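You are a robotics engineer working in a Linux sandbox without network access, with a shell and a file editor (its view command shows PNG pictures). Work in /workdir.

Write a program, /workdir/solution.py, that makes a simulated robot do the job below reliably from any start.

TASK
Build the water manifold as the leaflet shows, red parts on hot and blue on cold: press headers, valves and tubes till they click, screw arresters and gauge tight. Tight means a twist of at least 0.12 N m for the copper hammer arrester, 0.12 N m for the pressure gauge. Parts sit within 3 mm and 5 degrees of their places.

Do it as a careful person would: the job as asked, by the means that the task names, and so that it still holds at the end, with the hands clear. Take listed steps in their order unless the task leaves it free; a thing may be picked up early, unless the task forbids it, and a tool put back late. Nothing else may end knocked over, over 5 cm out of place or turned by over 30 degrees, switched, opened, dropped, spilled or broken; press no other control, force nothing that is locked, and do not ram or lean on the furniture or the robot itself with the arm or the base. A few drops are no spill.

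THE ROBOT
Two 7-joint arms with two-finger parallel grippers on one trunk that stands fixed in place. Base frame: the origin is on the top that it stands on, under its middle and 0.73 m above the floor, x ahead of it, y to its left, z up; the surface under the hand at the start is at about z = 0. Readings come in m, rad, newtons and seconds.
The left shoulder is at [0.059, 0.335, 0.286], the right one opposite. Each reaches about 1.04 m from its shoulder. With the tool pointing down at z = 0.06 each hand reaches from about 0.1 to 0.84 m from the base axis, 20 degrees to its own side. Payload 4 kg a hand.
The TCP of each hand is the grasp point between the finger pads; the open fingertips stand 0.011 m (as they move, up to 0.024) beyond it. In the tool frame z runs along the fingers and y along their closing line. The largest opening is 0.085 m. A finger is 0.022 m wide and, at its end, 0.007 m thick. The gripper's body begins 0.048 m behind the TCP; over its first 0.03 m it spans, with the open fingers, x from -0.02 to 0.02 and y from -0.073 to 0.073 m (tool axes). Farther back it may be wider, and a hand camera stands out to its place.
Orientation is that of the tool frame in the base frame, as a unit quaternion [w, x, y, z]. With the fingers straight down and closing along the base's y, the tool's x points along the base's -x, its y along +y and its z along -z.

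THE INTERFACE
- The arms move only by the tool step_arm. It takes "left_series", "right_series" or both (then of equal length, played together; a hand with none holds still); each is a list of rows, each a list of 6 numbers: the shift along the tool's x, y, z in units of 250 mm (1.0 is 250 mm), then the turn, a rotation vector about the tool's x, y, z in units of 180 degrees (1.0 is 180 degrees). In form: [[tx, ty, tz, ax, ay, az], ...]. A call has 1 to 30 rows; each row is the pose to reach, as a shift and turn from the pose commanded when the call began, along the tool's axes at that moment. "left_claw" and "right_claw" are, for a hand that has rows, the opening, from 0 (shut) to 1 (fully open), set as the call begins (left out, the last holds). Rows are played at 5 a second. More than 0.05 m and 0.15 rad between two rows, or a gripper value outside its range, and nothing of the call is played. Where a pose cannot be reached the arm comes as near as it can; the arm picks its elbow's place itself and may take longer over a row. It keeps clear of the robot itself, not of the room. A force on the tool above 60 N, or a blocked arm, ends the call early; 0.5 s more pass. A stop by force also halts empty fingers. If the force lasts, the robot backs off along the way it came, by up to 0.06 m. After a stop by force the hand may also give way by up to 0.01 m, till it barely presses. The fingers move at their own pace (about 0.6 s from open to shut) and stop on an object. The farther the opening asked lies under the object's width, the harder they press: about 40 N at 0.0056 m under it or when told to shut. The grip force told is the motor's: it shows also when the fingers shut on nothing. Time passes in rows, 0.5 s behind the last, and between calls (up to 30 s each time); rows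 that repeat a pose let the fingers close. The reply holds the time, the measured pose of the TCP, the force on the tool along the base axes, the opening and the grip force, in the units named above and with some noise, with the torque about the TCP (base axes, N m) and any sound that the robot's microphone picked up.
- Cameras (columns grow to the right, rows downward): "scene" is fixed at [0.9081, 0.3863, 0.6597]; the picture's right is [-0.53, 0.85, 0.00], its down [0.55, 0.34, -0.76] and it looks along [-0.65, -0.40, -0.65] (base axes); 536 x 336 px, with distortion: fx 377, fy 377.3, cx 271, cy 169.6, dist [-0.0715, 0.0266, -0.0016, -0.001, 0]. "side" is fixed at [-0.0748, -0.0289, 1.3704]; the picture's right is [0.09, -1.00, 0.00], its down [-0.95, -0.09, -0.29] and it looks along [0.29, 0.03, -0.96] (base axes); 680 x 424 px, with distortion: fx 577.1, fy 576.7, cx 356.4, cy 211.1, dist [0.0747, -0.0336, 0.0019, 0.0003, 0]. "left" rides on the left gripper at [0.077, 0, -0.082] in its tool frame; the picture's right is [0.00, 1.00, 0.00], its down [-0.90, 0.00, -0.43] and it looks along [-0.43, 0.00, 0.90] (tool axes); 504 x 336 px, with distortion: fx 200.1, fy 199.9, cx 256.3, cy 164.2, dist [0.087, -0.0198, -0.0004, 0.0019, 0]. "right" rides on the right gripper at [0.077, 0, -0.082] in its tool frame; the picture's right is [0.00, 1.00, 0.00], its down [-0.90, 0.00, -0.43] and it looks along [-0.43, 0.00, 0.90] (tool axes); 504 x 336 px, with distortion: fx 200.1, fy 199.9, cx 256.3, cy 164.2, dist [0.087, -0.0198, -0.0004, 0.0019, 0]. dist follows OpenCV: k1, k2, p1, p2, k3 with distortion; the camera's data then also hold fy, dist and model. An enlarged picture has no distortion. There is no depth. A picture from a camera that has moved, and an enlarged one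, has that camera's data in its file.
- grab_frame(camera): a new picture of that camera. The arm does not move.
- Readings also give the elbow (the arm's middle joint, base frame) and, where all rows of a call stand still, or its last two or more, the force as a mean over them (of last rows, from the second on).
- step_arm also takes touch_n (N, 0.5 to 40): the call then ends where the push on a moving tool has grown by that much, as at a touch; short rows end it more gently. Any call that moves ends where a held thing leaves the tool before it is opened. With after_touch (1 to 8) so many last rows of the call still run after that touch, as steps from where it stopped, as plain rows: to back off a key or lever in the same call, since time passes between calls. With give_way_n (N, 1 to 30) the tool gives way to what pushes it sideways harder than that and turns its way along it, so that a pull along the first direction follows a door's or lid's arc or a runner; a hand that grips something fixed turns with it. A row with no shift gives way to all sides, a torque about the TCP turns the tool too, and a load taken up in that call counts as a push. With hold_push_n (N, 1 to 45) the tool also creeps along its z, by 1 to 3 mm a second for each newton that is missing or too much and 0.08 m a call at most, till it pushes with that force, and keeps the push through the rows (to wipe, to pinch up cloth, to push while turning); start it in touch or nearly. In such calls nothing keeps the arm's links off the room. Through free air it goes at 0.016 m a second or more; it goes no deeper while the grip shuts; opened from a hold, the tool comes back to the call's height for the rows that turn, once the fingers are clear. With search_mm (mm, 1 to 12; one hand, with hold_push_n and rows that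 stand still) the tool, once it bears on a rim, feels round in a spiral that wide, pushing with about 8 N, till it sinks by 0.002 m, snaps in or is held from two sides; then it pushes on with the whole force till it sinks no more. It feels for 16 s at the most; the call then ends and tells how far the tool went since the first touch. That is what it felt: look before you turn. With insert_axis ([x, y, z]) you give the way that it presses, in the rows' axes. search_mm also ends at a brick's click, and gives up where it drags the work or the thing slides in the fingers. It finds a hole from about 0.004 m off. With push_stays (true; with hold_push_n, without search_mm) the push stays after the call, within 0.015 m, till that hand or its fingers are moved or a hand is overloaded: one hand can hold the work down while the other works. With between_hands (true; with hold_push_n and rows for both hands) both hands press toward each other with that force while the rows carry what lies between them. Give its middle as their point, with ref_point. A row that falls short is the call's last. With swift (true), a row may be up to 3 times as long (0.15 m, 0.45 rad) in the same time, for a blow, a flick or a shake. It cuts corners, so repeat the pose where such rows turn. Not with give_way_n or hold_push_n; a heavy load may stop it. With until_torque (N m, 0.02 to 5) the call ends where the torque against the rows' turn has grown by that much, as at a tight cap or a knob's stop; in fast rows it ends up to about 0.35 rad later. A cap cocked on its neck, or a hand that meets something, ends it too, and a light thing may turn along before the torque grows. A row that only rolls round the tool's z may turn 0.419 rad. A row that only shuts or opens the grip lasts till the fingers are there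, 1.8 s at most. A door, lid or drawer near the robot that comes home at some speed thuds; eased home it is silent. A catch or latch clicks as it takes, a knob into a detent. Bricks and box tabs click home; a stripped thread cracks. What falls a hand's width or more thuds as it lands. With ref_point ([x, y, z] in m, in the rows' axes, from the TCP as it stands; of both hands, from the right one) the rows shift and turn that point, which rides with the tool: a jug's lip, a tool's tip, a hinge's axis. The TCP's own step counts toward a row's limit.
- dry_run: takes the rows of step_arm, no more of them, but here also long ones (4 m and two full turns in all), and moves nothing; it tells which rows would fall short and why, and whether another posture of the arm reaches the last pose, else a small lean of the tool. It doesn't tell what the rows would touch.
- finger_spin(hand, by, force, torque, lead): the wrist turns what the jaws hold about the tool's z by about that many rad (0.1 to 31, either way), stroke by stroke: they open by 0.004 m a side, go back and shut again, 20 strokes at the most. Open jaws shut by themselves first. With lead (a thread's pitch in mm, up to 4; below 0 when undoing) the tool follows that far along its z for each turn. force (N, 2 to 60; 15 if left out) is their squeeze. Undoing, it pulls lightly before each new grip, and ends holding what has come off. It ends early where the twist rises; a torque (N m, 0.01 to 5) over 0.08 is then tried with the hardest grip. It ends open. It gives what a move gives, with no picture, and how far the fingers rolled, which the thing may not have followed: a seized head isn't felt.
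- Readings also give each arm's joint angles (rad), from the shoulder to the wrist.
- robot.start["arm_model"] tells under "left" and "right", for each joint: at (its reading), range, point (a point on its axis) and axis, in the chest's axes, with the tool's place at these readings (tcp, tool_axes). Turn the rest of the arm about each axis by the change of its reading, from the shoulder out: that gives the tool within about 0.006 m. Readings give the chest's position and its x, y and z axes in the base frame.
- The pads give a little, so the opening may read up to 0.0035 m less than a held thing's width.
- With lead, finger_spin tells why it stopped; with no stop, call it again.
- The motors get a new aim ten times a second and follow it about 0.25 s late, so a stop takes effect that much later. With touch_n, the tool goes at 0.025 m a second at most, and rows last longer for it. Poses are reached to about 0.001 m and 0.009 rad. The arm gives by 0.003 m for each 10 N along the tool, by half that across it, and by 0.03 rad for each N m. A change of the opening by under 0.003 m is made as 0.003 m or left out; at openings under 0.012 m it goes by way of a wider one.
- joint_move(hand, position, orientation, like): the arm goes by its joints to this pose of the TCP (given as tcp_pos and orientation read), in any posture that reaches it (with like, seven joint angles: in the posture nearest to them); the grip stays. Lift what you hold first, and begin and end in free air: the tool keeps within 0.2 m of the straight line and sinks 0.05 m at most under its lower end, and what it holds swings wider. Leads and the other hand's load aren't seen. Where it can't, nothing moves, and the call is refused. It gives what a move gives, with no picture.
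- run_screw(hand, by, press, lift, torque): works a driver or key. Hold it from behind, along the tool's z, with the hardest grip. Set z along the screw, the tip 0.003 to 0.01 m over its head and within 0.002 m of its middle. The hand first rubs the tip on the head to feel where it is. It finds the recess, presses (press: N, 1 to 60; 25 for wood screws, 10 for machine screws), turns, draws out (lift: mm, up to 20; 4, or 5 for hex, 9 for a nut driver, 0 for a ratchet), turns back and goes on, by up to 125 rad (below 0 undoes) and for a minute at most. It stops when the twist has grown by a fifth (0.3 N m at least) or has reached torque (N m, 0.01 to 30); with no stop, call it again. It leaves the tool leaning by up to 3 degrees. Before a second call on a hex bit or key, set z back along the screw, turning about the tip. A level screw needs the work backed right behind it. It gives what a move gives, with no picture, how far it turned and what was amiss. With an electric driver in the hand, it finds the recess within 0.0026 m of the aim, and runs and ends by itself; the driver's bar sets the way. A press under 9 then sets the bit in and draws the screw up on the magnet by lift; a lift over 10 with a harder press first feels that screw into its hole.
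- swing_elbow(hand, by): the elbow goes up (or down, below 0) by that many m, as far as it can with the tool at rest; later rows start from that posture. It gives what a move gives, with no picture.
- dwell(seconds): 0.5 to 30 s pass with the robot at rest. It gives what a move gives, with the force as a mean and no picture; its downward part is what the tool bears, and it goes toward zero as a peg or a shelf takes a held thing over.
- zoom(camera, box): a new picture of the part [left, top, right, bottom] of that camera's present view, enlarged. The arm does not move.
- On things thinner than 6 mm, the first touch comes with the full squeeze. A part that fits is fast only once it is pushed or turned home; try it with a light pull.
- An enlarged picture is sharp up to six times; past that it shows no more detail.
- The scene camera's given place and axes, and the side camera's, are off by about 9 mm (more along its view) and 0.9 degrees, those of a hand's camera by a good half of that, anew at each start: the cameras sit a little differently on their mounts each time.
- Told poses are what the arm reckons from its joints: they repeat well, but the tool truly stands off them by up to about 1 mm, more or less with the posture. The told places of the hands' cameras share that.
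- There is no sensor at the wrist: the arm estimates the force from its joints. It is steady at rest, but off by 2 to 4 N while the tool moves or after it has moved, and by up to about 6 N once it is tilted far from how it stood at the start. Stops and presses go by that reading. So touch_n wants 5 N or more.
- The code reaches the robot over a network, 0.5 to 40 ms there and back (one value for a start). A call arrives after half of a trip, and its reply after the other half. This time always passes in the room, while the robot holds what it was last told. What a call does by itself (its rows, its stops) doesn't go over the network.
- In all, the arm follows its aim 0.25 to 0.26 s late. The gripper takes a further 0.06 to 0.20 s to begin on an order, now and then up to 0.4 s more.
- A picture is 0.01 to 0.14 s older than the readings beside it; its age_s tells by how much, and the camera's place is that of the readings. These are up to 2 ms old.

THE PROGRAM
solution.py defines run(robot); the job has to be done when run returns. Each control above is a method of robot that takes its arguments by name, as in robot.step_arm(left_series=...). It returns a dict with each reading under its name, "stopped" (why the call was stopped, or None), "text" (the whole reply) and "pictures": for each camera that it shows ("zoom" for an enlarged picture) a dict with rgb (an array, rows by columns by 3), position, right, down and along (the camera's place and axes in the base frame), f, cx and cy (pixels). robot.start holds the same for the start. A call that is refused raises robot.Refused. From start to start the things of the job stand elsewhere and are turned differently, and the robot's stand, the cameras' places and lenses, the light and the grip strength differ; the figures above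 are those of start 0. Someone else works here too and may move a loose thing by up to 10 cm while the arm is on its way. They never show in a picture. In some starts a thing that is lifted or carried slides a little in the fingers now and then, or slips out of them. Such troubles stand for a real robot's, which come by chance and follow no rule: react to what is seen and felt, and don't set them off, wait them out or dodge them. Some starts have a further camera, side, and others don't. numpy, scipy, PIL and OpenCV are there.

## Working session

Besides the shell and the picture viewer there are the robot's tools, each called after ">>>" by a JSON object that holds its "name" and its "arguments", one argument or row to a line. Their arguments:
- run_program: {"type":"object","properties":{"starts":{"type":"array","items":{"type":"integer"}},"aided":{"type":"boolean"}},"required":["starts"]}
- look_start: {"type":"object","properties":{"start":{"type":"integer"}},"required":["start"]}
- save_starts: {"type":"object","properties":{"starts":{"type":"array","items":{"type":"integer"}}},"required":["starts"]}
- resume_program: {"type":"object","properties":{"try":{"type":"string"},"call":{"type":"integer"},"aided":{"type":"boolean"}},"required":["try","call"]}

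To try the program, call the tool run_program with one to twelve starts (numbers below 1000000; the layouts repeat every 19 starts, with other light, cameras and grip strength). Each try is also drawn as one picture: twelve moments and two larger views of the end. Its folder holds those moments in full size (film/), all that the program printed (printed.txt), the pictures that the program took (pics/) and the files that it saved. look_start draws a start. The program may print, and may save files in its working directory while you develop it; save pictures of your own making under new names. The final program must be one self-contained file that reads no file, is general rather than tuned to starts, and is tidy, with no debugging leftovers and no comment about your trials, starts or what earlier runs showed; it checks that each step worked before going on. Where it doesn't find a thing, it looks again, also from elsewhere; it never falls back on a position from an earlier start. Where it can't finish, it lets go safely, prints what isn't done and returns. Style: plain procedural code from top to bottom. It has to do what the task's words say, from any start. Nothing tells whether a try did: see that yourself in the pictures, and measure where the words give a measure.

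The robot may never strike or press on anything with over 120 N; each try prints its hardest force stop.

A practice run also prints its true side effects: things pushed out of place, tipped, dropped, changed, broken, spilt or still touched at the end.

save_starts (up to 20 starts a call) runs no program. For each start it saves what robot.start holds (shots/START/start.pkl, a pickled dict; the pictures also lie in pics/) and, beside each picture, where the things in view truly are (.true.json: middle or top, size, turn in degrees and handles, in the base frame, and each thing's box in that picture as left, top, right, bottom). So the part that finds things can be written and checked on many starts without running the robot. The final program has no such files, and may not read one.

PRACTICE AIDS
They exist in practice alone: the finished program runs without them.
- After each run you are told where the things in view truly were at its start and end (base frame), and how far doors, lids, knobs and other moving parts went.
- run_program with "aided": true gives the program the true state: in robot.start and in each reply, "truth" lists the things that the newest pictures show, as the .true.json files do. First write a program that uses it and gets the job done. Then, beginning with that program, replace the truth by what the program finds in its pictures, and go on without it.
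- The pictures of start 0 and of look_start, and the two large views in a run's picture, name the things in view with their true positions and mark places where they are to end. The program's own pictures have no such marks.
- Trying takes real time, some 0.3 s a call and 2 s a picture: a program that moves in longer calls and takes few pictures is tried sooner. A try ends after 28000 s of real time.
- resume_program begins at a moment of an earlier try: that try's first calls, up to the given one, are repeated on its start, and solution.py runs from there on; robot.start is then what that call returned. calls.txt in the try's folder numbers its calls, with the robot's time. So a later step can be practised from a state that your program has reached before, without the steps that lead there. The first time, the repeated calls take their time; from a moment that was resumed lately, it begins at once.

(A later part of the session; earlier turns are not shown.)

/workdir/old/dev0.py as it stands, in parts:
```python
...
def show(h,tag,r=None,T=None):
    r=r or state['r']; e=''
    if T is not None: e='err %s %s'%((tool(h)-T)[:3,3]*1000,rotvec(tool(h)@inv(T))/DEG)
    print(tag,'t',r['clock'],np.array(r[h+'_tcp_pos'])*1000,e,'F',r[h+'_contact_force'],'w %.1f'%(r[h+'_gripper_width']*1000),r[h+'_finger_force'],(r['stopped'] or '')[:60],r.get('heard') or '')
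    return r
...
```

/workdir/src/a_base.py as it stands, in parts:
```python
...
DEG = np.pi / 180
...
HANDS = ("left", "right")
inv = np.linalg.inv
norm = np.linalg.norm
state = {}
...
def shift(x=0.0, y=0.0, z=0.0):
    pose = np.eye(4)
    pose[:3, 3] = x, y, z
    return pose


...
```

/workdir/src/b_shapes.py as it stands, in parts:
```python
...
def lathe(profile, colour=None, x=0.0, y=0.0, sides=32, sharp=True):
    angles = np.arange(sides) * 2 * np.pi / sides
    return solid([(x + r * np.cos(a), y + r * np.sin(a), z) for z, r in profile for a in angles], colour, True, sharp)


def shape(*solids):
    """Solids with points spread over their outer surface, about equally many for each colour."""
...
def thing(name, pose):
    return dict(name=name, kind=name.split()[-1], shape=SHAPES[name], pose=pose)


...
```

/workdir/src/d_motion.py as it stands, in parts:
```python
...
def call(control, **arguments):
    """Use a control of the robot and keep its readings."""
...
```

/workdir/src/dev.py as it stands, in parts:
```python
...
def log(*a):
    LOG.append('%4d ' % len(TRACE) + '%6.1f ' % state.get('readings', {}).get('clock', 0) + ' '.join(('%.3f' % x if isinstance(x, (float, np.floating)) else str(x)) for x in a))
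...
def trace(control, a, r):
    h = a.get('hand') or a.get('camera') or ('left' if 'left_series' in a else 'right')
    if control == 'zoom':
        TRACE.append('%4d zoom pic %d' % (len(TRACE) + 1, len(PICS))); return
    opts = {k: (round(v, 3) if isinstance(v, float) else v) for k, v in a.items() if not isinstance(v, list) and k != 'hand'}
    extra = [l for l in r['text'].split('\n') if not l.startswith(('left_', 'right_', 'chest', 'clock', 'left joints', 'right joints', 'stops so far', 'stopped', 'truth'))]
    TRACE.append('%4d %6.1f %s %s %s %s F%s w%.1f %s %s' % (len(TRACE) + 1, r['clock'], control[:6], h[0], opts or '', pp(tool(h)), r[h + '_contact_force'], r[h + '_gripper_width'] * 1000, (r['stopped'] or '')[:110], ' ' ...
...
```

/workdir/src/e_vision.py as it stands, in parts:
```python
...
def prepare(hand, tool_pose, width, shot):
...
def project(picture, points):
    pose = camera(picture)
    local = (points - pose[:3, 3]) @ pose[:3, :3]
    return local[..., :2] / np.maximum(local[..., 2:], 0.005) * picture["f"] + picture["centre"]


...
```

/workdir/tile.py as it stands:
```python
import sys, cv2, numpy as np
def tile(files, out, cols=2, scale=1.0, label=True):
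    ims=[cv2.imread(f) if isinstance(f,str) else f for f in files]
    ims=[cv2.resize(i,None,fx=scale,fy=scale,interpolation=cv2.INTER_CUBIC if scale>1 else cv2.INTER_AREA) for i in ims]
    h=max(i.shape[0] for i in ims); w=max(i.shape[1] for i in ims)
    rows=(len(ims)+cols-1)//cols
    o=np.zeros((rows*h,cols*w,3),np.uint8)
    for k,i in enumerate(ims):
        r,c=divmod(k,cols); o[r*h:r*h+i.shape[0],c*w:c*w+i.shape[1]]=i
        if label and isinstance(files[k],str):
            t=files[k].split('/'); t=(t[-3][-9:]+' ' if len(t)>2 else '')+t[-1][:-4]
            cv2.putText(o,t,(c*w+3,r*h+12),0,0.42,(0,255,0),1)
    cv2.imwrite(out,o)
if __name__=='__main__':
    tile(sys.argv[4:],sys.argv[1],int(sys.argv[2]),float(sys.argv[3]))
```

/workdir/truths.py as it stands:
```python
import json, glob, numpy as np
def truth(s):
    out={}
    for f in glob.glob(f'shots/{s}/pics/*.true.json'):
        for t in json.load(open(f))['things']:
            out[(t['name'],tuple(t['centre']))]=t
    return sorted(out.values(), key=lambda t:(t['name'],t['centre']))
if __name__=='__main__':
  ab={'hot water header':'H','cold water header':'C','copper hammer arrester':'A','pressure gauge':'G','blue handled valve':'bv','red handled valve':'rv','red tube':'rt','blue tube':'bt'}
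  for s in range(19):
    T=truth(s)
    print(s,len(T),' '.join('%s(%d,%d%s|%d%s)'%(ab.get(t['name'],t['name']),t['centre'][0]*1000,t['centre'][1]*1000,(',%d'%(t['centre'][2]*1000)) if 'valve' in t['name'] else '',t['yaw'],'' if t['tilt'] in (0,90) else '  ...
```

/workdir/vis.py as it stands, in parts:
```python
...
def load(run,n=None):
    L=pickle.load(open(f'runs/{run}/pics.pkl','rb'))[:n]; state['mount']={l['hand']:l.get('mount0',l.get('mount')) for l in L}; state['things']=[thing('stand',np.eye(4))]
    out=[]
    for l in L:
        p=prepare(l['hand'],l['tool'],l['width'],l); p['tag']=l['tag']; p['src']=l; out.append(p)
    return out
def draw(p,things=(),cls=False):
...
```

>>> {"name": "run_program", "arguments": {
  "starts": [0,2,4,6,9,12],
  "aided": true
}}

```text
start 0: the program ran to its end; ended at 1543 s after 640 calls; force stops 0; side effects: none; picture: runs/017_start0/film.png
truly, at the start (base frame, m): hot water header middle [0.403, 0.028, 0.026], turned -85.0 degrees; cold water header middle [0.464, -0.006, 0.026], turned -91.0 degrees; copper hammer arrester middle [0.442, 0.195, 0.014], turned 163.0 degrees; copper hammer arrester middle [0.459, -0.339, 0.014], turned 33.0 degrees; pressure gauge middle [0.466, -0.203, 0.024], turned -47.0 degrees; blue handled valve middle [0.147, -0.116, 0.011], turned 0.0 degrees; blue handled valve middle [0.302, -0.165, 0.012], turned 56.0 degrees; blue handled valve middle [0.324, -0.369, 0.011], turned -10.0 degrees; red handled valve middle [0.127, 0.04, 0.011], turned 13.0 degrees; red handled valve middle [0.341, 0.262, 0.011], turned 71.0 degrees; red handled valve middle [0.497, 0.296, 0.011], turned -77.0 degrees; red tube middle [0.24, 0.342, 0.051], turned -90.0 degrees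; red tube middle [0.3, 0.342, 0.051], turned -90.0 degrees; red tube middle [0.36, 0.342, 0.051], turned -90.0 degrees; blue tube middle [0.24, -0.288, 0.051], turned -90.0 degrees; blue tube middle [0.3, -0.288, 0.051], turned -90.0 degrees
truly, at the end (base frame, m): hot water header middle [0.242, 0.027, 0.044], turned -90.0 degrees; cold water header middle [0.328, 0.027, 0.044], turned -90.0 degrees; copper hammer arrester middle [0.328, -0.028, 0.102], turned -147.0 degrees; copper hammer arrester middle [0.242, -0.056, 0.102], turned 121.0 degrees; pressure gauge middle [0.328, -0.083, 0.076], turned -52.0 degrees; blue handled valve middle [0.322, 0.082, 0.082], turned -90.0 degrees; blue handled valve middle [0.322, 0.027, 0.082], turned -90.0 degrees; blue handled valve middle [0.322, 0.137, 0.082], turned -90.0 degrees; red handled valve middle [0.236, 0.0, 0.082], turned -91.0 degrees; red handled valve middle [0.236, 0.054, 0.082], turned -90.0 degrees; red handled valve middle [0.236, 0.109, 0.082], turned -89.0 degrees; red tube middle [0.242, -0.001, 0.139], turned -150.0 degrees; red tube middle [0.242, 0.054, 0.139], turned -179.0 degrees; red tube middle [0.36, 0.342, 0.051], turned -90.0 degrees; blue tube middle [0.328, 0.137, 0.139], turned -73.0 degrees; blue tube middle [0.328, 0.027, 0.139], turned -119.0 degrees
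Not done: a red tube was not found again

start 2: the program ran to its end; ended at 1472 s after 634 calls; force stops 0; side effects: none; picture: runs/017_start2/film.png
truly, at the start (base frame, m): hot water header middle [0.425, 0.054, 0.026], turned -88.0 degrees; cold water header middle [0.481, 0.037, 0.026], turned -91.0 degrees; copper hammer arrester middle [0.314, 0.217, 0.014], turned 12.0 degrees; copper hammer arrester middle [0.477, -0.142, 0.05], turned 101.0 degrees; pressure gauge middle [0.556, -0.267, 0.024], turned -177.0 degrees; blue handled valve middle [0.438, -0.295, 0.011], turned -6.0 degrees; blue handled valve middle [0.436, -0.192, 0.011], turned 12.0 degrees; blue handled valve middle [0.211, -0.415, 0.011], turned -43.0 degrees; red handled valve middle [0.416, 0.238, 0.011], turned 82.0 degrees; red handled valve middle [0.179, 0.117, 0.012], turned -35.0 degrees; red handled valve middle [0.544, 0.322, 0.011], turned -130.0 degrees; red tube middle [0.24, 0.342, 0.051], turned -90.0 degrees; red tube middle [0.3, 0.342, 0.051], turned -90.0 degrees; red tube middle [0.36, 0.342, 0.051], turned -90.0 degrees; blue tube middle [0.24, -0.288, 0.051], turned -90.0 degrees; blue tube middle [0.3, -0.288, 0.051], turned -90.0 degrees
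truly, at the end (base frame, m): hot water header middle [0.242, 0.027, 0.044], turned -90.0 degrees; cold water header middle [0.328, 0.027, 0.044], turned -90.0 degrees; copper hammer arrester middle [0.328, -0.028, 0.102], turned -54.0 degrees; copper hammer arrester middle [0.242, -0.056, 0.102], turned 169.0 degrees; pressure gauge middle [0.328, -0.083, 0.076], turned -124.0 degrees; blue handled valve middle [0.322, 0.082, 0.082], turned -90.0 degrees; blue handled valve middle [0.322, 0.027, 0.082], turned -90.0 degrees; blue handled valve middle [0.322, 0.137, 0.082], turned -88.0 degrees; red handled valve middle [0.236, 0.055, 0.082], turned -92.0 degrees; red handled valve middle [0.236, -0.001, 0.082], turned -90.0 degrees; red handled valve middle [0.236, 0.11, 0.082], turned -91.0 degrees; red tube middle [0.24, 0.342, 0.051], turned -90.0 degrees; red tube middle [0.3, 0.342, 0.051], turned -90.0 degrees; red tube middle [0.36, 0.342, 0.051], turned -90.0 degrees; blue tube middle [0.332, 0.131, 0.12], turned -117.0 degrees; blue tube middle [0.328, 0.027, 0.139], turned -30.0 degrees
Not done: a blue tube was not found again

start 4: the program ran to its end; ended at 390 s after 210 calls; force stops 0; side effects: none; picture: runs/017_start4/film.png
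truly, at the start (base frame, m): hot water header middle [0.405, 0.165, 0.015], turned 90.0 degrees; cold water header middle [0.471, 0.027, 0.026], turned -90.0 degrees; copper hammer arrester middle [0.565, 0.324, 0.014], turned 162.0 degrees; copper hammer arrester middle [0.265, -0.35, 0.014], turned -12.0 degrees; pressure gauge middle [0.509, -0.355, 0.024], turned 130.0 degrees; blue handled valve middle [0.172, -0.054, 0.011], turned -72.0 degrees; blue handled valve middle [0.048, -0.106, 0.011], turned -110.0 degrees; blue handled valve middle [0.304, -0.165, 0.012], turned 47.0 degrees; red handled valve middle [0.189, 0.353, 0.012], turned 5.0 degrees; red handled valve middle [0.149, 0.153, 0.011], turned 90.0 degrees; red handled valve middle [0.119, 0.237, 0.011], turned 4.0 degrees; red tube middle [0.24, 0.342, 0.051], turned -90.0 degrees; red tube middle [0.3, 0.342, 0.051], turned -90.0 degrees; red tube middle [0.36, 0.342, 0.051], turned -90.0 degrees; blue tube middle [0.24, -0.288, 0.051], turned -90.0 degrees; blue tube middle [0.3, -0.288, 0.051], turned -90.0 degrees
truly, at the end (base frame, m): hot water header middle [0.432, 0.116, 0.015], turned 90.0 degrees; cold water header middle [0.328, 0.027, 0.044], turned -90.0 degrees; copper hammer arrester middle [0.565, 0.324, 0.014], turned 162.0 degrees; copper hammer arrester middle [0.265, -0.35, 0.014], turned -12.0 degrees; pressure gauge middle [0.509, -0.355, 0.024], turned 130.0 degrees; blue handled valve middle [0.172, -0.054, 0.011], turned -72.0 degrees; blue handled valve middle [0.048, -0.106, 0.011], turned -110.0 degrees; blue handled valve middle [0.304, -0.165, 0.012], turned 47.0 degrees; red handled valve middle [0.189, 0.353, 0.012], turned 5.0 degrees; red handled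 valve middle [0.149, 0.153, 0.011], turned 90.0 degrees; red handled valve middle [0.119, 0.237, 0.011], turned 4.0 degrees; red tube middle [0.24, 0.342, 0.051], turned -90.0 degrees; red tube middle [0.3, 0.342, 0.051], turned -90.0 degrees; red tube middle [0.36, 0.342, 0.051], turned -90.0 degrees; blue tube middle [0.24, -0.288, 0.051], turned -90.0 degrees; blue tube middle [0.3, -0.288, 0.051], turned -90.0 degrees
Trying again: the grip on a red header failed
Trying again: the grip on a red header failed
Trying again: the grip on a red header failed
Trying again: the grip on a red header failed
Trying again: the grip on a red header failed
Trying again: the grip on a red header failed
Trying again: the grip on a red header failed
Trying again: the grip on a red header failed
Trying again: the grip on a red header failed
Trying again: the grip on a red header failed
Trying again: the grip on a red header failed
Trying again: the grip on a red header failed
Trying again: the grip on a red header failed
Trying again: the fingers met something beside a red header
Not done: a red header could not be mounted

start 6: the program ran to its end; ended at 1667 s after 652 calls; force stops 0; side effects: none; picture: runs/017_start6/film.png
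truly, at the start (base frame, m): hot water header middle [0.408, 0.037, 0.026], turned -89.0 degrees; cold water header middle [0.456, 0.093, 0.026], turned -90.0 degrees; copper hammer arrester middle [0.266, 0.317, 0.014], turned 156.0 degrees; copper hammer arrester middle [0.475, -0.268, 0.014], turned 147.0 degrees; pressure gauge middle [0.296, -0.103, 0.024], turned -159.0 degrees; blue handled valve middle [0.462, -0.136, 0.011], turned -176.0 degrees; blue handled valve middle [0.311, -0.183, 0.011], turned 76.0 degrees; blue handled valve middle [0.171, -0.057, 0.011], turned 155.0 degrees; red handled valve middle [0.049, 0.195, 0.011], turned 177.0 degrees; red handled valve middle [0.371, 0.306, 0.011], turned 28.0 degrees; red handled valve middle [0.151, 0.266, 0.011], turned 15.0 degrees; red tube middle [0.24, 0.392, 0.051], turned -90.0 degrees; red tube middle [0.3, 0.392, 0.051], turned -90.0 degrees; red tube middle [0.36, 0.392, 0.051], turned -90.0 degrees; blue tube middle [0.24, -0.238, 0.051], turned -90.0 degrees; blue tube middle [0.3, -0.238, 0.051], turned -90.0 degrees
truly, at the end (base frame, m): hot water header middle [0.242, 0.077, 0.044], turned -90.0 degrees; cold water header middle [0.328, 0.077, 0.044], turned -90.0 degrees; copper hammer arrester middle [0.328, 0.022, 0.102], turned 150.0 degrees; copper hammer arrester middle [0.242, -0.006, 0.102], turned -176.0 degrees; pressure gauge middle [0.328, -0.033, 0.076], turned -161.0 degrees; blue handled valve middle [0.322, 0.132, 0.082], turned -91.0 degrees; blue handled valve middle [0.322, 0.187, 0.082], turned -91.0 degrees; blue handled valve middle [0.322, 0.077, 0.082], turned -90.0 degrees; red handled valve middle [0.236, 0.104, 0.082], turned -82.0 degrees; red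 handled valve middle [0.236, 0.159, 0.082], turned -90.0 degrees; red handled valve middle [0.236, 0.05, 0.082], turned -91.0 degrees; red tube middle [0.24, 0.392, 0.051], turned -90.0 degrees; red tube middle [0.3, 0.392, 0.051], turned -90.0 degrees; red tube middle [0.36, 0.392, 0.051], turned -90.0 degrees; blue tube middle [0.24, -0.238, 0.051], turned -102.0 degrees; blue tube middle [0.328, 0.077, 0.139], turned -60.0 degrees
Trying again: the left hand met something on its way
Trying again: a red valve slipped out of the fingers
Trying again: a blue tube slipped out of the fingers
Not done: a blue tube was not found again

start 9: the program ran to its end; ended at 1364 s after 553 calls; force stops 0; side effects: none; picture: runs/017_start9/film.png
truly, at the start (base frame, m): hot water header middle [0.39, 0.024, 0.026], turned -85.0 degrees; cold water header middle [0.471, 0.027, 0.026], turned -90.0 degrees; copper hammer arrester middle [0.322, 0.242, 0.014], turned 151.0 degrees; copper hammer arrester middle [0.352, -0.248, 0.014], turned 2.0 degrees; pressure gauge middle [0.444, -0.32, 0.024], turned 58.0 degrees; blue handled valve middle [0.27, -0.37, 0.011], turned -155.0 degrees; blue handled valve middle [0.374, -0.162, 0.013], turned 70.0 degrees; blue handled valve middle [0.214, -0.199, 0.011], turned 32.0 degrees; red handled valve middle [0.179, 0.324, 0.011], turned 70.0 degrees; red handled valve middle [0.141, 0.182, 0.011], turned -156.0 degrees; red handled valve middle [0.446, 0.335, 0.011], turned -32.0 degrees; red tube middle [0.24, 0.342, 0.051], turned -90.0 degrees; red tube middle [0.3, 0.342, 0.051], turned -90.0 degrees; red tube middle [0.36, 0.342, 0.051], turned -90.0 degrees; blue tube middle [0.24, -0.288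, 0.051], turned -90.0 degrees; blue tube middle [0.3, -0.288, 0.051], turned -90.0 degrees
truly, at the end (base frame, m): hot water header middle [0.242, 0.027, 0.044], turned -90.0 degrees; cold water header middle [0.328, 0.027, 0.044], turned -90.0 degrees; copper hammer arrester middle [0.328, -0.028, 0.102], turned 149.0 degrees; copper hammer arrester middle [0.242, -0.056, 0.102], turned 114.0 degrees; pressure gauge middle [0.328, -0.083, 0.076], turned 135.0 degrees; blue handled valve middle [0.321, 0.137, 0.082], turned -90.0 degrees; blue handled valve middle [0.322, 0.027, 0.082], turned -90.0 degrees; blue handled valve middle [0.322, 0.082, 0.082], turned -93.0 degrees; red handled valve middle [0.276, 0.05, 0.033], turned -1.0 degrees; red handled valve middle [0.236, 0.0, 0.082], turned -91.0 degrees; red handled valve middle [0.446, 0.335, 0.011], turned -32.0 degrees; red tube middle [0.24, 0.342, 0.051], turned -90.0 degrees; red tube middle [0.3, 0.342, 0.051], turned -90.0 degrees; red tube middle [0.36, 0.342, 0.051], turned -90.0 degrees; blue tube middle [0.24, -0.288, 0.051], turned -90.0 degrees; blue tube middle [0.3, -0.288, 0.051], turned -90.0 degrees
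Trying again: a red valve slipped out of the fingers
Trying again: the right arm was stopped on its way: stopped (right hand): the held thing left the tool; the commanded pose is now the measured one
Trying again: a red valve slipped out of the fingers
Not done: a red valve was not found again

start 12: the program ran to its end; ended at 570 s after 255 calls; force stops 0; side effects: none; picture: runs/017_start12/film.png
truly, at the start (base frame, m): hot water header middle [0.423, 0.171, 0.026], turned -92.0 degrees; cold water header middle [0.482, 0.216, 0.026], turned -92.0 degrees; copper hammer arrester middle [0.167, 0.416, 0.014], turned -7.0 degrees; copper hammer arrester middle [0.43, -0.047, 0.014], turned 105.0 degrees; pressure gauge middle [0.489, -0.151, 0.024], turned 155.0 degrees; blue handled valve middle [0.119, -0.049, 0.011], turned 117.0 degrees; blue handled valve middle [0.146, 0.19, 0.011], turned 109.0 degrees; blue handled valve middle [0.526, -0.057, 0.011], turned -2.0 degrees; red handled valve middle [0.321, 0.483, 0.011], turned 100.0 degrees; red handled valve middle [0.426, 0.437, 0.011], turned -44.0 degrees; red handled valve middle [0.521, 0.495, 0.011], turned 166.0 degrees; red tube middle [0.24, 0.542, 0.051], turned -90.0 degrees; red tube middle [0.3, 0.542, 0.051], turned -90.0 degrees; red tube middle [0.36, 0.542, 0.051], turned -90.0 degrees; blue tube middle [0.24, -0.088, 0.051], turned -90.0 degrees; blue tube middle [0.3, -0.088, 0.051], turned -90.0 degrees
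truly, at the end (base frame, m): hot water header middle [0.463, 0.209, 0.015], turned -73.0 degrees; cold water header middle [0.328, 0.227, 0.044], turned -90.0 degrees; copper hammer arrester middle [0.167, 0.416, 0.014], turned -7.0 degrees; copper hammer arrester middle [0.43, -0.047, 0.014], turned 105.0 degrees; pressure gauge middle [0.489, -0.151, 0.024], turned 155.0 degrees; blue handled valve middle [0.119, -0.049, 0.011], turned 117.0 degrees; blue handled valve middle [0.146, 0.19, 0.011], turned 109.0 degrees; blue handled valve middle [0.526, -0.057, 0.011], turned -2.0 degrees; red handled valve middle [0.321, 0.483, 0.011], turned 100.0 degrees; red handled valve middle [0.426, 0.437, 0.011], turned -44.0 degrees; red handled valve middle [0.521, 0.495, 0.011], turned 166.0 degrees; red tube middle [0.24, 0.542, 0.051], turned -90.0 degrees; red tube middle [0.3, 0.542, 0.051], turned -90.0 degrees; red tube middle [0.36, 0.542, 0.051], turned -90.0 degrees; blue tube middle [0.24, -0.088, 0.051], turned -90.0 degrees; blue tube middle [0.3, -0.088, 0.051], turned -90.0 degrees
Trying again: the right arm was stopped on its way: stopped (right hand): the held thing left the tool; the commanded pose is now the measured one
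Trying again: the grip on a red header failed
Trying again: the grip on a red header failed
Trying again: the fingers met something beside a red header
Trying again: the grip on a red header failed
Trying again: the grip on a red header failed
Trying again: the grip on a red header failed
Trying again: the fingers met something beside a red header
Not done: a red header could not be mounted
```

```bash
cd /workdir; for s in 0 2; do echo == $s; grep -n "" runs/017_start$s/log.txt | sed -n '/move blue tube/,$p' | cut -d: -f2- | cut -c1-170 | tail -$((s==0?13:24)); done
```

```text
== 0
 536 1357.6 pressed 12 snap (240.6 -2.0 183.2 | -90.0 0.4 -179.3) [2.2 3.6 1.9]
 537 1358.3 searched (1.7 -0.6 -1.2 | -0.0 -0.0 0.8)
 539 1360.6 fastened red tube True E[-0.6 1.6 1.0 y-150 t0 z[94, 184]]
 539 1360.6 move red tube place left 1.142 (300.2 341.5 95.7 | -120.2 0.0 180.0) -> (241.6 55.1 95.0 | -90.0 -0.0 0.0)
 544 1376.8 measure red tube 0.860 0.653 (-0.7 -0.6 -0.0 | 6.6 0.0 0.0) E[-0.4 -1.1 -0.0 y-90 t0 z[6, 96]]
 547 1381.0 grip red tube 15.700 E[-0.4 -1.1 -0.0 y-90 t0 z[6, 96]]
 552 1391.6 hold [0.78 0.74 0.64] (0.0 -0.0 -0.0 | -0.0 -0.0 0.0) E[-0.3 0.2 0.2 y-180 t0 z[134, 224]]
 552 1391.6 seat red valve 0.894 (-0.3 0.8 0.0 | 0.0 -0.0 0.0) E[-0.3 0.3 -0.0 y-90 t0 z[52, 112]]
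 554 1394.4 touch red tube (0.3 0.3 0.3 | 0.1 0.0 -0.0)
 555 1396.4 pressed 30 snap (242.2 53.7 183.9 | 150.2 0.4 -180.0) [-2.6  4.7 29.1]
 558 1399.8 fastened red tube True E[-0.1 0.3 1.0 y-179 t0 z[94, 184]]
 558 1399.8 move red tube place left 0.194 (360.2 341.3 95.6 | 149.8 -0.0 180.0) -> (241.1 109.4 95.0 | -60.0 -0.0 0.0)
 562 1407.8 measure red tube 0.370 0.732 (-1.8 1.0 -0.0 | 14.7 0.0 -0.0) E[-1.5 0.3 -0.0 y-90 t0 z[6, 96]]
== 2
 512 1234.6 measure blue tube 0.848 0.638 (-4.0 -0.5 -0.0 | 0.8 -0.0 -0.0) E[3.8 -0.0 0.0 y-90 t0 z[6, 96]]
 515 1238.8 grip blue tube 15.600 E[3.8 -0.0 0.0 y-90 t0 z[6, 96]]
 519 1246.2 hold [0.74 0.64 0.64] (0.0 0.0 0.0 | -0.0 -0.0 0.0) E[2.7 -1.0 0.5 y-120 t0 z[134, 224]]
 519 1246.2 seat blue valve 0.886 (-0.5 -0.6 0.0 | 0.0 0.0 0.0) E[0.6 0.6 -0.0 y-88 t0 z[52, 112]]
 522 1249.2 touch blue tube (0.1 0.3 17.1 | 0.2 0.1 -0.0)
 523 1266.1 pressed 12 snap (330.6 136.1 201.1 | -32.6 -1.0 -179.6) [ 2.5 -0.7  6.8]
 524 1266.8 searched (-2.7 -0.1 16.0 | -1.6 0.7 -0.5)
 527 1269.3 hold [0.39 0.43 0.54] (4.6 0.7 0.4 | -0.1 -4.3 0.7) E[3.3 -1.7 -1.3 y-107 t7 z[135, 227]]
 527 1269.3 seat blue valve 0.894 (0.1 0.3 0.0 | 0.0 0.0 0.0) E[0.5 0.3 -0.0 y-88 t0 z[52, 112]]
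 530 1272.3 touch blue tube (-0.4 0.6 16.6 | 0.1 -0.1 0.2)
 531 1289.4 pressed 12 snap (328.3 136.7 200.8 | -31.7 -5.1 -178.8) [3.8 0.9 8. ]
 532 1290.1 searched (-1.6 0.2 16.1 | -1.0 0.8 -0.3)
 535 1292.2 hold [0.24 0.48 0.31] (0.0 0.0 -2.2 | -0.0 0.0 0.0) E[5.7 -3.1 -3.8 y-105 t9 z[135, 227]]
 535 1292.2 seat blue valve 0.881 (0.1 0.0 0.0 | 0.0 0.0 0.0) E[0.4 0.3 -0.0 y-88 t0 z[52, 112]]
 538 1295.3 touch blue tube (-0.7 0.4 13.8 | -0.1 0.0 -0.0)
 539 1309.3 pressed 12 snap (323.7 134.4 187.7 | -30.1 -3.9 -179.3) [1.  1.  1.7]
 540 1310.0 searched (1.9 4.8 0.7 | -0.2 -0.4 -0.0)
 541 1311.9 pressed 30 snap (327.3 131.3 185.8 | -30.0 -4.3 -179.0) [ 0.1  1.4 29.6]
 547 1319.1 fingertips -4.641
 548 1321.0 pressed 38 snap (328.3 137.1 162.7 | -30.0 -0.1 -179.7) [-1.1  0.6  0.7]
 550 1323.6 pressed 45 snap (328.6 137.3 150.4 | -30.0 -0.3 -179.4) [-8.9  9.2 45.6]
 552 1326.2 fastened blue tube False E[-3.4 6.3 20.0 y-117 t90 z[110, 130]]
 552 1326.2 move blue tube table left 8.167 (328.6 137.3 184.6 | -180.0 0.0 -180.0) -> (435.6 216.4 90.0 | 150.0 0.0 -180.0)
 555 1338.4 measure blue tube 0.212 0.375 (-5.9 0.2 0.0 | -1.0 0.0 -0.0) E[1.9 3.5 20.0 y-117 t90 z[110, 130]]
```

```bash
cd /workdir; cat > show.py <<'E'
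"""show.py run call[r|c] .. : pictures taken at those calls with overlays of believed poses"""
exec(open('/workdir/vis.py').read())
def picmap(run): return {int(l.split()[0]):int(l.split()[-1]) for l in open(f'runs/{run}/trace.txt') if 'zoom pic' in l}
def known(l): return [dict(thing(n,T if h is None else l['tool']@inv(h)),**({} if h is None else dict(hold=h))) for n,T,h in l['known']]
def getpic(run,c,cache={}):
    if run not in cache: cache.clear(); cache[run]=pickle.load(open(f'runs/{run}/pics.pkl','rb')),picmap(run)
    L,M=cache[run]; l=L[M[max(k for k in M if k<=c)]]; state['mount']={h:l['mount'] for h in HANDS}; state['things']=known(l)
    return prepare(l['hand'],l['tool'],l['width'],l)
if __name__=='__main__':
  ims=[]
  for a in sys.argv[1:]:
    if '_' in a: run=a; continue
    p=getpic(run,int(a.rstrip('rc')))
    ims.append(draw(p,[] if a[-1] in 'rc' else [t for t in state['things'] if t['name'] not in('stand','leaflet','neighbours')],a[-1]=='c'))
  tile(ims,'tmp/o.png',2 if len(ims)<5 else 3,1.0 if len(ims)<5 else 0.85)
E
python show.py 017_start2 512 512r 519r 017_start0 562 562r 552r; sed -n '/^ 562/,$p' runs/017_start0/log.txt | cut -c1-150
```

```text
 562 1407.8 measure red tube 0.370 0.732 (-1.8 1.0 -0.0 | 14.7 0.0 -0.0) E[-1.5 0.3 -0.0 y-90 t0 z[6, 96]]
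```

View /workdir/tmp/o.png

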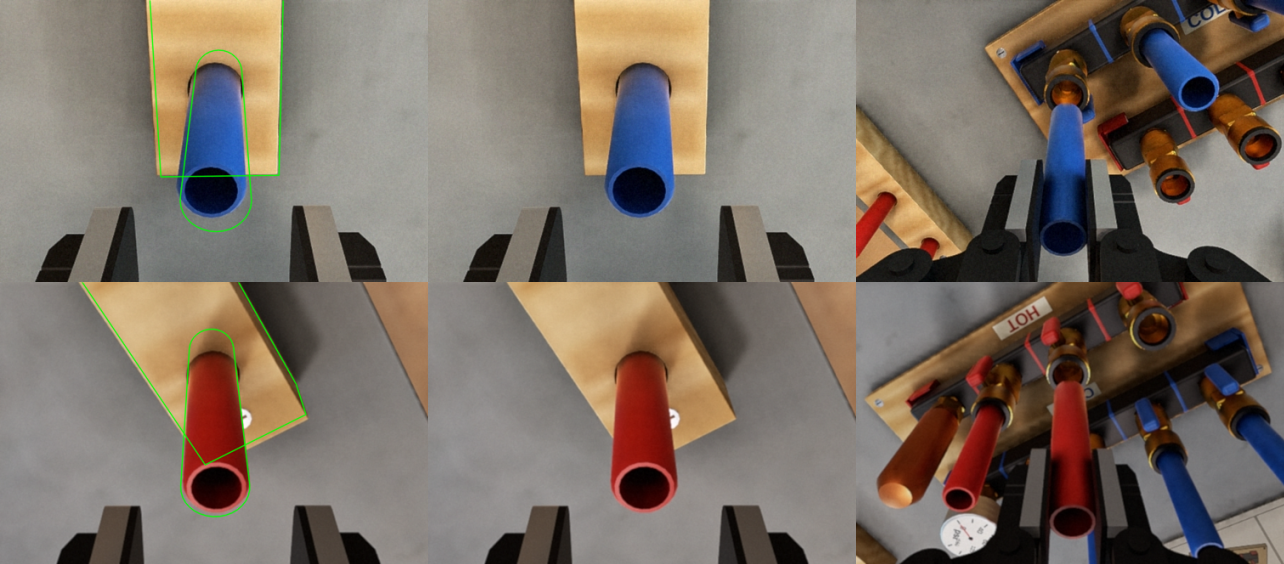

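```bash
cd /workdir; cat > t6.py <<'E'
exec(open('/workdir/show.py').read().split("if __name__")[0])
from scipy.optimize import least_squares
ims=[]
for run,k,c0 in (('017_start0',562,(0.36,0.342)),('017_start2',512,(0.36,-0.288))):
    p=getpic(run,k); g=p['rgb'].max(2).astype(np.float32)
    for it in range(2):
        pts=[]
        for a in np.arange(0,360,6)*DEG:
            r=np.arange(0.003,0.007,0.00005); P=np.c_[c0[0]+r*np.cos(a),c0[1]+r*np.sin(a),np.full(len(r),0.096)]
            u=project(p,P).astype(np.float32); v=cv2.remap(g,u[None,:,0],u[None,:,1],cv2.INTER_LINEAR)[0]
            pts.append(P[(v[8:]-v[:-8]).argmax()+4,:2])
        pts=np.array(pts); s=least_squares(lambda x:(norm(pts-x[:2],axis=1)-x[2])*1000,[*c0,0.0055],loss='cauchy',f_scale=0.2); c0=s.x[:2]
    print(s.x*1000,np.median(abs(s.fun)))
    G=dict(pose=shift(*s.x[:2],0.006),shape=shape(lathe([(89.9,s.x[2]*1000),(90,s.x[2]*1000)]),lathe([(0,6.5),(4,7.9),(86,7.9),(90,6.5)]),lathe([(89.9,6.5),(90,6.5)])))
    c=project(p,np.array([*c0,0.093])).astype(int); p['raw']=cv2.resize(p['raw'],None,fx=4,fy=4,interpolation=cv2.INTER_CUBIC); p['f']*=4; p['centre']=p['centre']*4+1.5
    im=draw(p,[G]); ims.append(im[c[1]*4-260:c[1]*4+200,c[0]*4-230:c[0]*4+230])
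tile(ims,'tmp/o.png',2,1,False)
E
python t6.py
```

```text
[360.392 341.481   5.805] 0.011985160954499242
[ 360.  -288.     3.2] 1.0842021724855044e-14Traceback (most recent call last):
  File "/workdir/t6.py", line 17, in <module>
    tile(ims,'tmp/o.png',2,1,False)
    ~~~~^^^^^^^^^^^^^^^^^^^^^^^^^^^
  File "/workdir/tile.py", line 4, in tile
    ims=[cv2.resize(i,None,fx=scale,fy=scale,interpolation=cv2.INTER_CUBIC if scale>1 else cv2.INTER_AREA) for i in ims]
         ~~~~~~~~~~^^^^^^^^^^^^^^^^^^^^^^^^^^^^^^^^^^^^^^^^^^^^^^^^^^^^^^^^^^^^^^^^^^^^^^^^^^^^^^^^^^^^^^^
cv2.error: OpenCV(4.12.0) /io/opencv/modules/imgproc/src/resize.cpp:4208: error: (-215:Assertion failed) !ssize.empty() in function 'resize'
```

View /workdir/tmp/o.png

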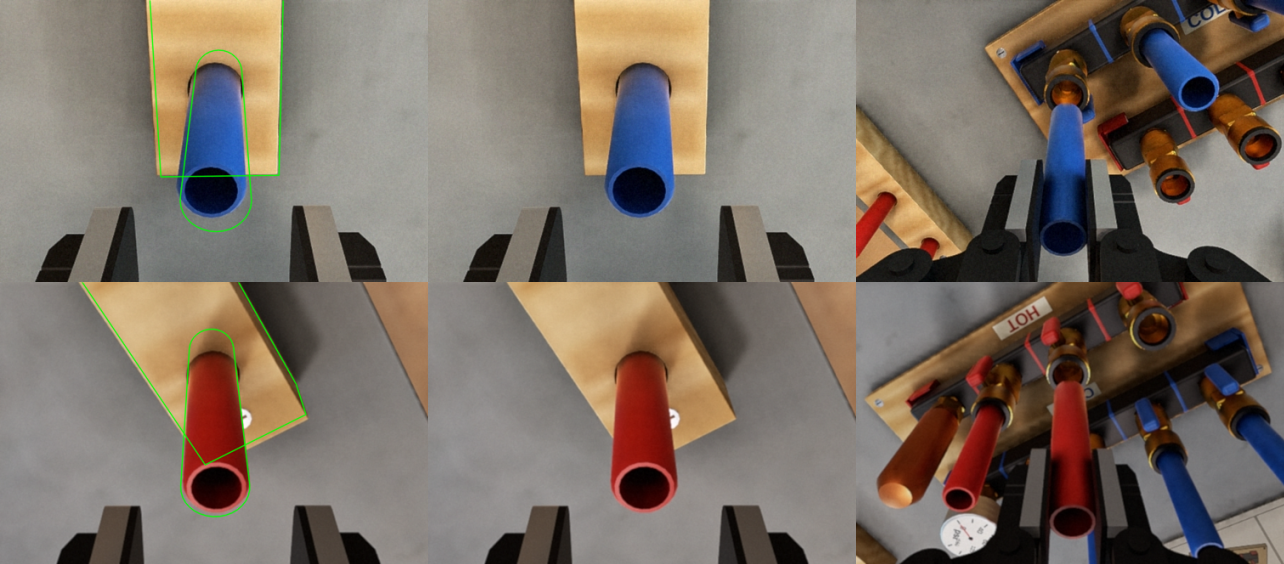

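```bash
cd /workdir; sed -i 's/(0.36,-0.288)/(0.24,-0.288)/; s/(0,6.5),(4,7.9),(86,7.9),(90,6.5)/(0,7),(3,7.9),(87,7.9),(90,7)/; s/(89.9,6.5),(90,6.5)/(89.9,7),(90,7)/' t6.py; python t6.py
```

```text
[360.392 341.481   5.805] 0.011985160954499242
[ 242.433 -287.596    5.874] 0.02620201741531259
```

View /workdir/tmp/o.png

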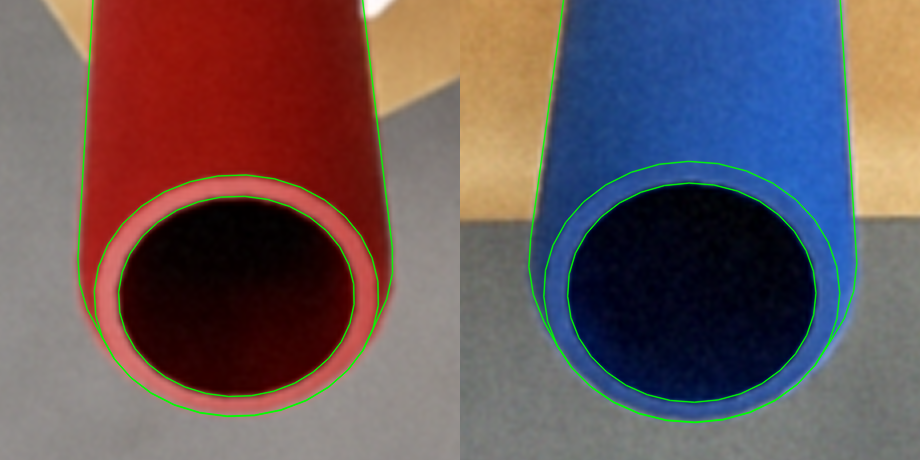

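```bash
cd /workdir; cat > errs.py <<'E'
"""errs.py run.. : close-up errors in tool axes, per hand"""
import sys,re,numpy as np
for run in sys.argv[1:]:
    T={}
    for l in open(f'runs/{run}/trace.txt'):
        m=re.match(r' *(\d+) +[\d.]+ \w+ ([lr]) .*?\(([-\d. ]+)\| ([-\d. ]+)\)',l)
        if m: T[int(m[1])]=(m[2],[float(x) for x in m[4].split()])
    out={'l':[],'r':[]}
    for l in open(f'runs/{run}/log.txt'):
        if ' survey ' in l: print(run,l[l.index(']')+1:l.index('{')])
        m=re.match(r' *(\d+) +[\d.]+ (measure|seat) (.*?) 0\..*E\[([-\d.]+) ([-\d.]+)',l)
        if m:
            h,e=T[max(k for k in T if k<=int(m[1]))]; a=np.radians(e[0]); x,y=float(m[4]),float(m[5])
            out[h].append('%s%s(%.1f,%.1f)'%(m[2][0],m[3].split()[-1][0],x*np.cos(a)+y*np.sin(a),x*np.sin(a)-y*np.cos(a)))
    for h in out: print('  ',h,' '.join(out[h][:40:2]))
E
python errs.py 017_start{0,2,6,9}
```

```text
017_start0  (284.2 26.2 0.0 | -0.3 -0.0 -0.0) ['(80.3 -1.2 -79.4 | 90.2 0.3 -25.1)', '(75.2 -5.8 -75.6 | 90.4 -0.1 -24.1)'] 
017_start0  (284.4 27.3 -0.0 | 0.0 -0.0 -0.0) ['(80.5 -1.7 -79.9 | 90.0 0.3 -25.2)', '(75.0 -6.0 -75.1 | 90.1 -0.2 -24.4)'] 
   l mh(0.0,0.4) mh(0.0,0.7) sh(-1.2,0.3) ma(-0.4,0.5) mv(-0.5,1.1) sh(-1.1,0.2) sh(-0.8,0.1) sv(-1.2,0.3) sv(0.2,-0.3) mt(2.0,-0.2) mt(1.2,-0.2) mt(1.4,-0.5)
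   r ma(-1.1,0.4) sh(-0.6,-0.5) mv(-1.3,-0.6) mv(-0.7,0.1) sh(-0.6,-1.4) mv(-0.8,0.1) sh(0.1,-0.5) mv(-1.0,-1.2) mv(-0.9,-1.3) sv(-0.6,0.8)
017_start2  (285.6 26.8 -0.0 | 0.0 -0.0 -0.0) ['(73.3 3.1 -86.2 | 90.6 0.1 -25.6)', '(69.3 -1.2 -71.4 | 90.0 0.2 -26.3)'] 
017_start2  (285.5 26.6 -0.0 | -0.1 -0.0 -0.0) ['(74.1 3.0 -86.2 | 90.6 0.1 -25.7)', '(69.2 -1.1 -71.4 | 90.0 0.2 -26.2)'] 
   l ma(1.7,-0.9) mv(1.8,-1.1) mv(2.2,-1.2) sh(1.0,-0.7) mv(1.6,-1.5) mt(2.9,0.0) mt(2.0,120.2) mt(3.8,0.0) sv(0.3,-0.5) mt(-1.9,3.5)
   r mh(-0.2,0.8) mg(-0.6,-0.1) ma(-1.7,-0.4) sh(0.1,0.2) ma(-1.3,-0.5) mv(0.1,-0.5) mv(0.5,0.7) sh(-1.0,0.2) mv(0.1,0.4) mv(-0.5,0.8)
017_start6  (285.5 76.4 0.0 | -0.1 -0.0 -0.0) ['(74.1 4.4 -78.4 | 90.2 -0.5 -25.0)', '(75.3 2.5 -78.2 | 89.8 0.0 -26.0)'] 
017_start6  (285.3 76.5 0.0 | -0.1 -0.0 -0.0) ['(74.8 4.4 -78.7 | 90.2 -0.5 -25.1)', '(75.0 2.4 -78.2 | 89.8 0.0 -26.0)'] 
   l mv(-0.4,-0.4) sh(-0.6,-0.3) mv(-1.1,-0.3) sh(-0.3,-0.5)
   r mh(0.4,0.3) mg(0.5,0.2) ma(-0.7,0.1) sh(-0.5,-0.1) ma(0.2,-0.1) mv(-0.5,0.0) mv(-0.2,0.6) mv(0.6,-0.5) sh(-0.5,-0.6) mv(-0.9,0.5) mv(-0.0,0.3) sh(-0.3,-0.2) mv(-1.6,-0.2) sh(-1.0,-0.4) sv(-0.2,-0.1) sv(-0.5,0.2)
017_start9  (284.8 26.8 -0.0 | -0.0 0.0 -0.0) ['(76.3 0.1 -87.9 | 89.8 -0.3 -25.8)', '(76.3 -0.4 -85.6 | 89.9 -0.1 -25.7)'] 
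   l mv(1.5,0.4) sh(-0.4,0.2) mv(0.0,0.0) sh(1.6,0.6) mv(1.0,1.3) sh(0.9,-0.7)
   r ma(0.1,-0.1) mh(-0.2,-0.5) mg(-1.0,-0.3) ma(0.7,0.4) ma(0.6,-0.5) ma(0.2,-0.2) sh(0.0,-0.3) mv(-0.1,0.5) mv(0.6,-0.2) mv(0.3,-0.3) mv(-0.3,0.5) sh(-0.2,-0.6)
```

```bash
cd /workdir && ls && wc -l src/*.py && cat mk.py
```

```text
ba.py
errs.py
exp
geo.py
mk.py
old
pics
runs
shots
show.py
solution.py
src
start0
sub.py
t1.py
t2.py
t3.py
t4.py
t5.py
t6.py
t7.py
tile.py
tmp
truths.py
vis.py
   56 src/a_base.py
  168 src/b_shapes.py
   67 src/c_kin.py
  173 src/d_motion.py
   53 src/dev.py
  217 src/e_vision.py
  180 src/f_find.py
  239 src/g_plan.py
  351 src/h_job.py
 1504 total
"""mk.py [final | run call | exp/file.py] : build solution.py"""
import glob,sys,pickle
src=''.join(open(f).read() for f in sorted(glob.glob('/workdir/src/[a-h]_*.py')))
args=sys.argv[1:]
if args==['final']:
    src=''.join(l for l in src.splitlines(True) if not l.rstrip().endswith('#dev'))
else:
    src+=open('/workdir/src/dev.py').read()+''.join(open(f).read() for f in args if f.endswith('.py'))
    args=[a for a in args if not a.endswith('.py')]
    if args:
        S=[s for s in map(pickle.loads,pickle.load(open(f'/workdir/runs/{args[0]}/snaps.pkl','rb'))) if s['call']<=int(args[1]) and not s.get('extra')][-1]
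        P=pickle.load(open('/workdir/shots/0/start.pkl','rb'))['pictures']
        S['lens']={h:dict(P[h],rgb=P[h]['rgb'][:,:,:0]) for h in ('left','right')}
        src+='RESUME = %r\n'%pickle.dumps(S); print('resume at call',S['call'])
compile(src,'solution.py','exec'); open('/workdir/solution.py','w').write(src); print(len(src.splitlines()),'lines')
```

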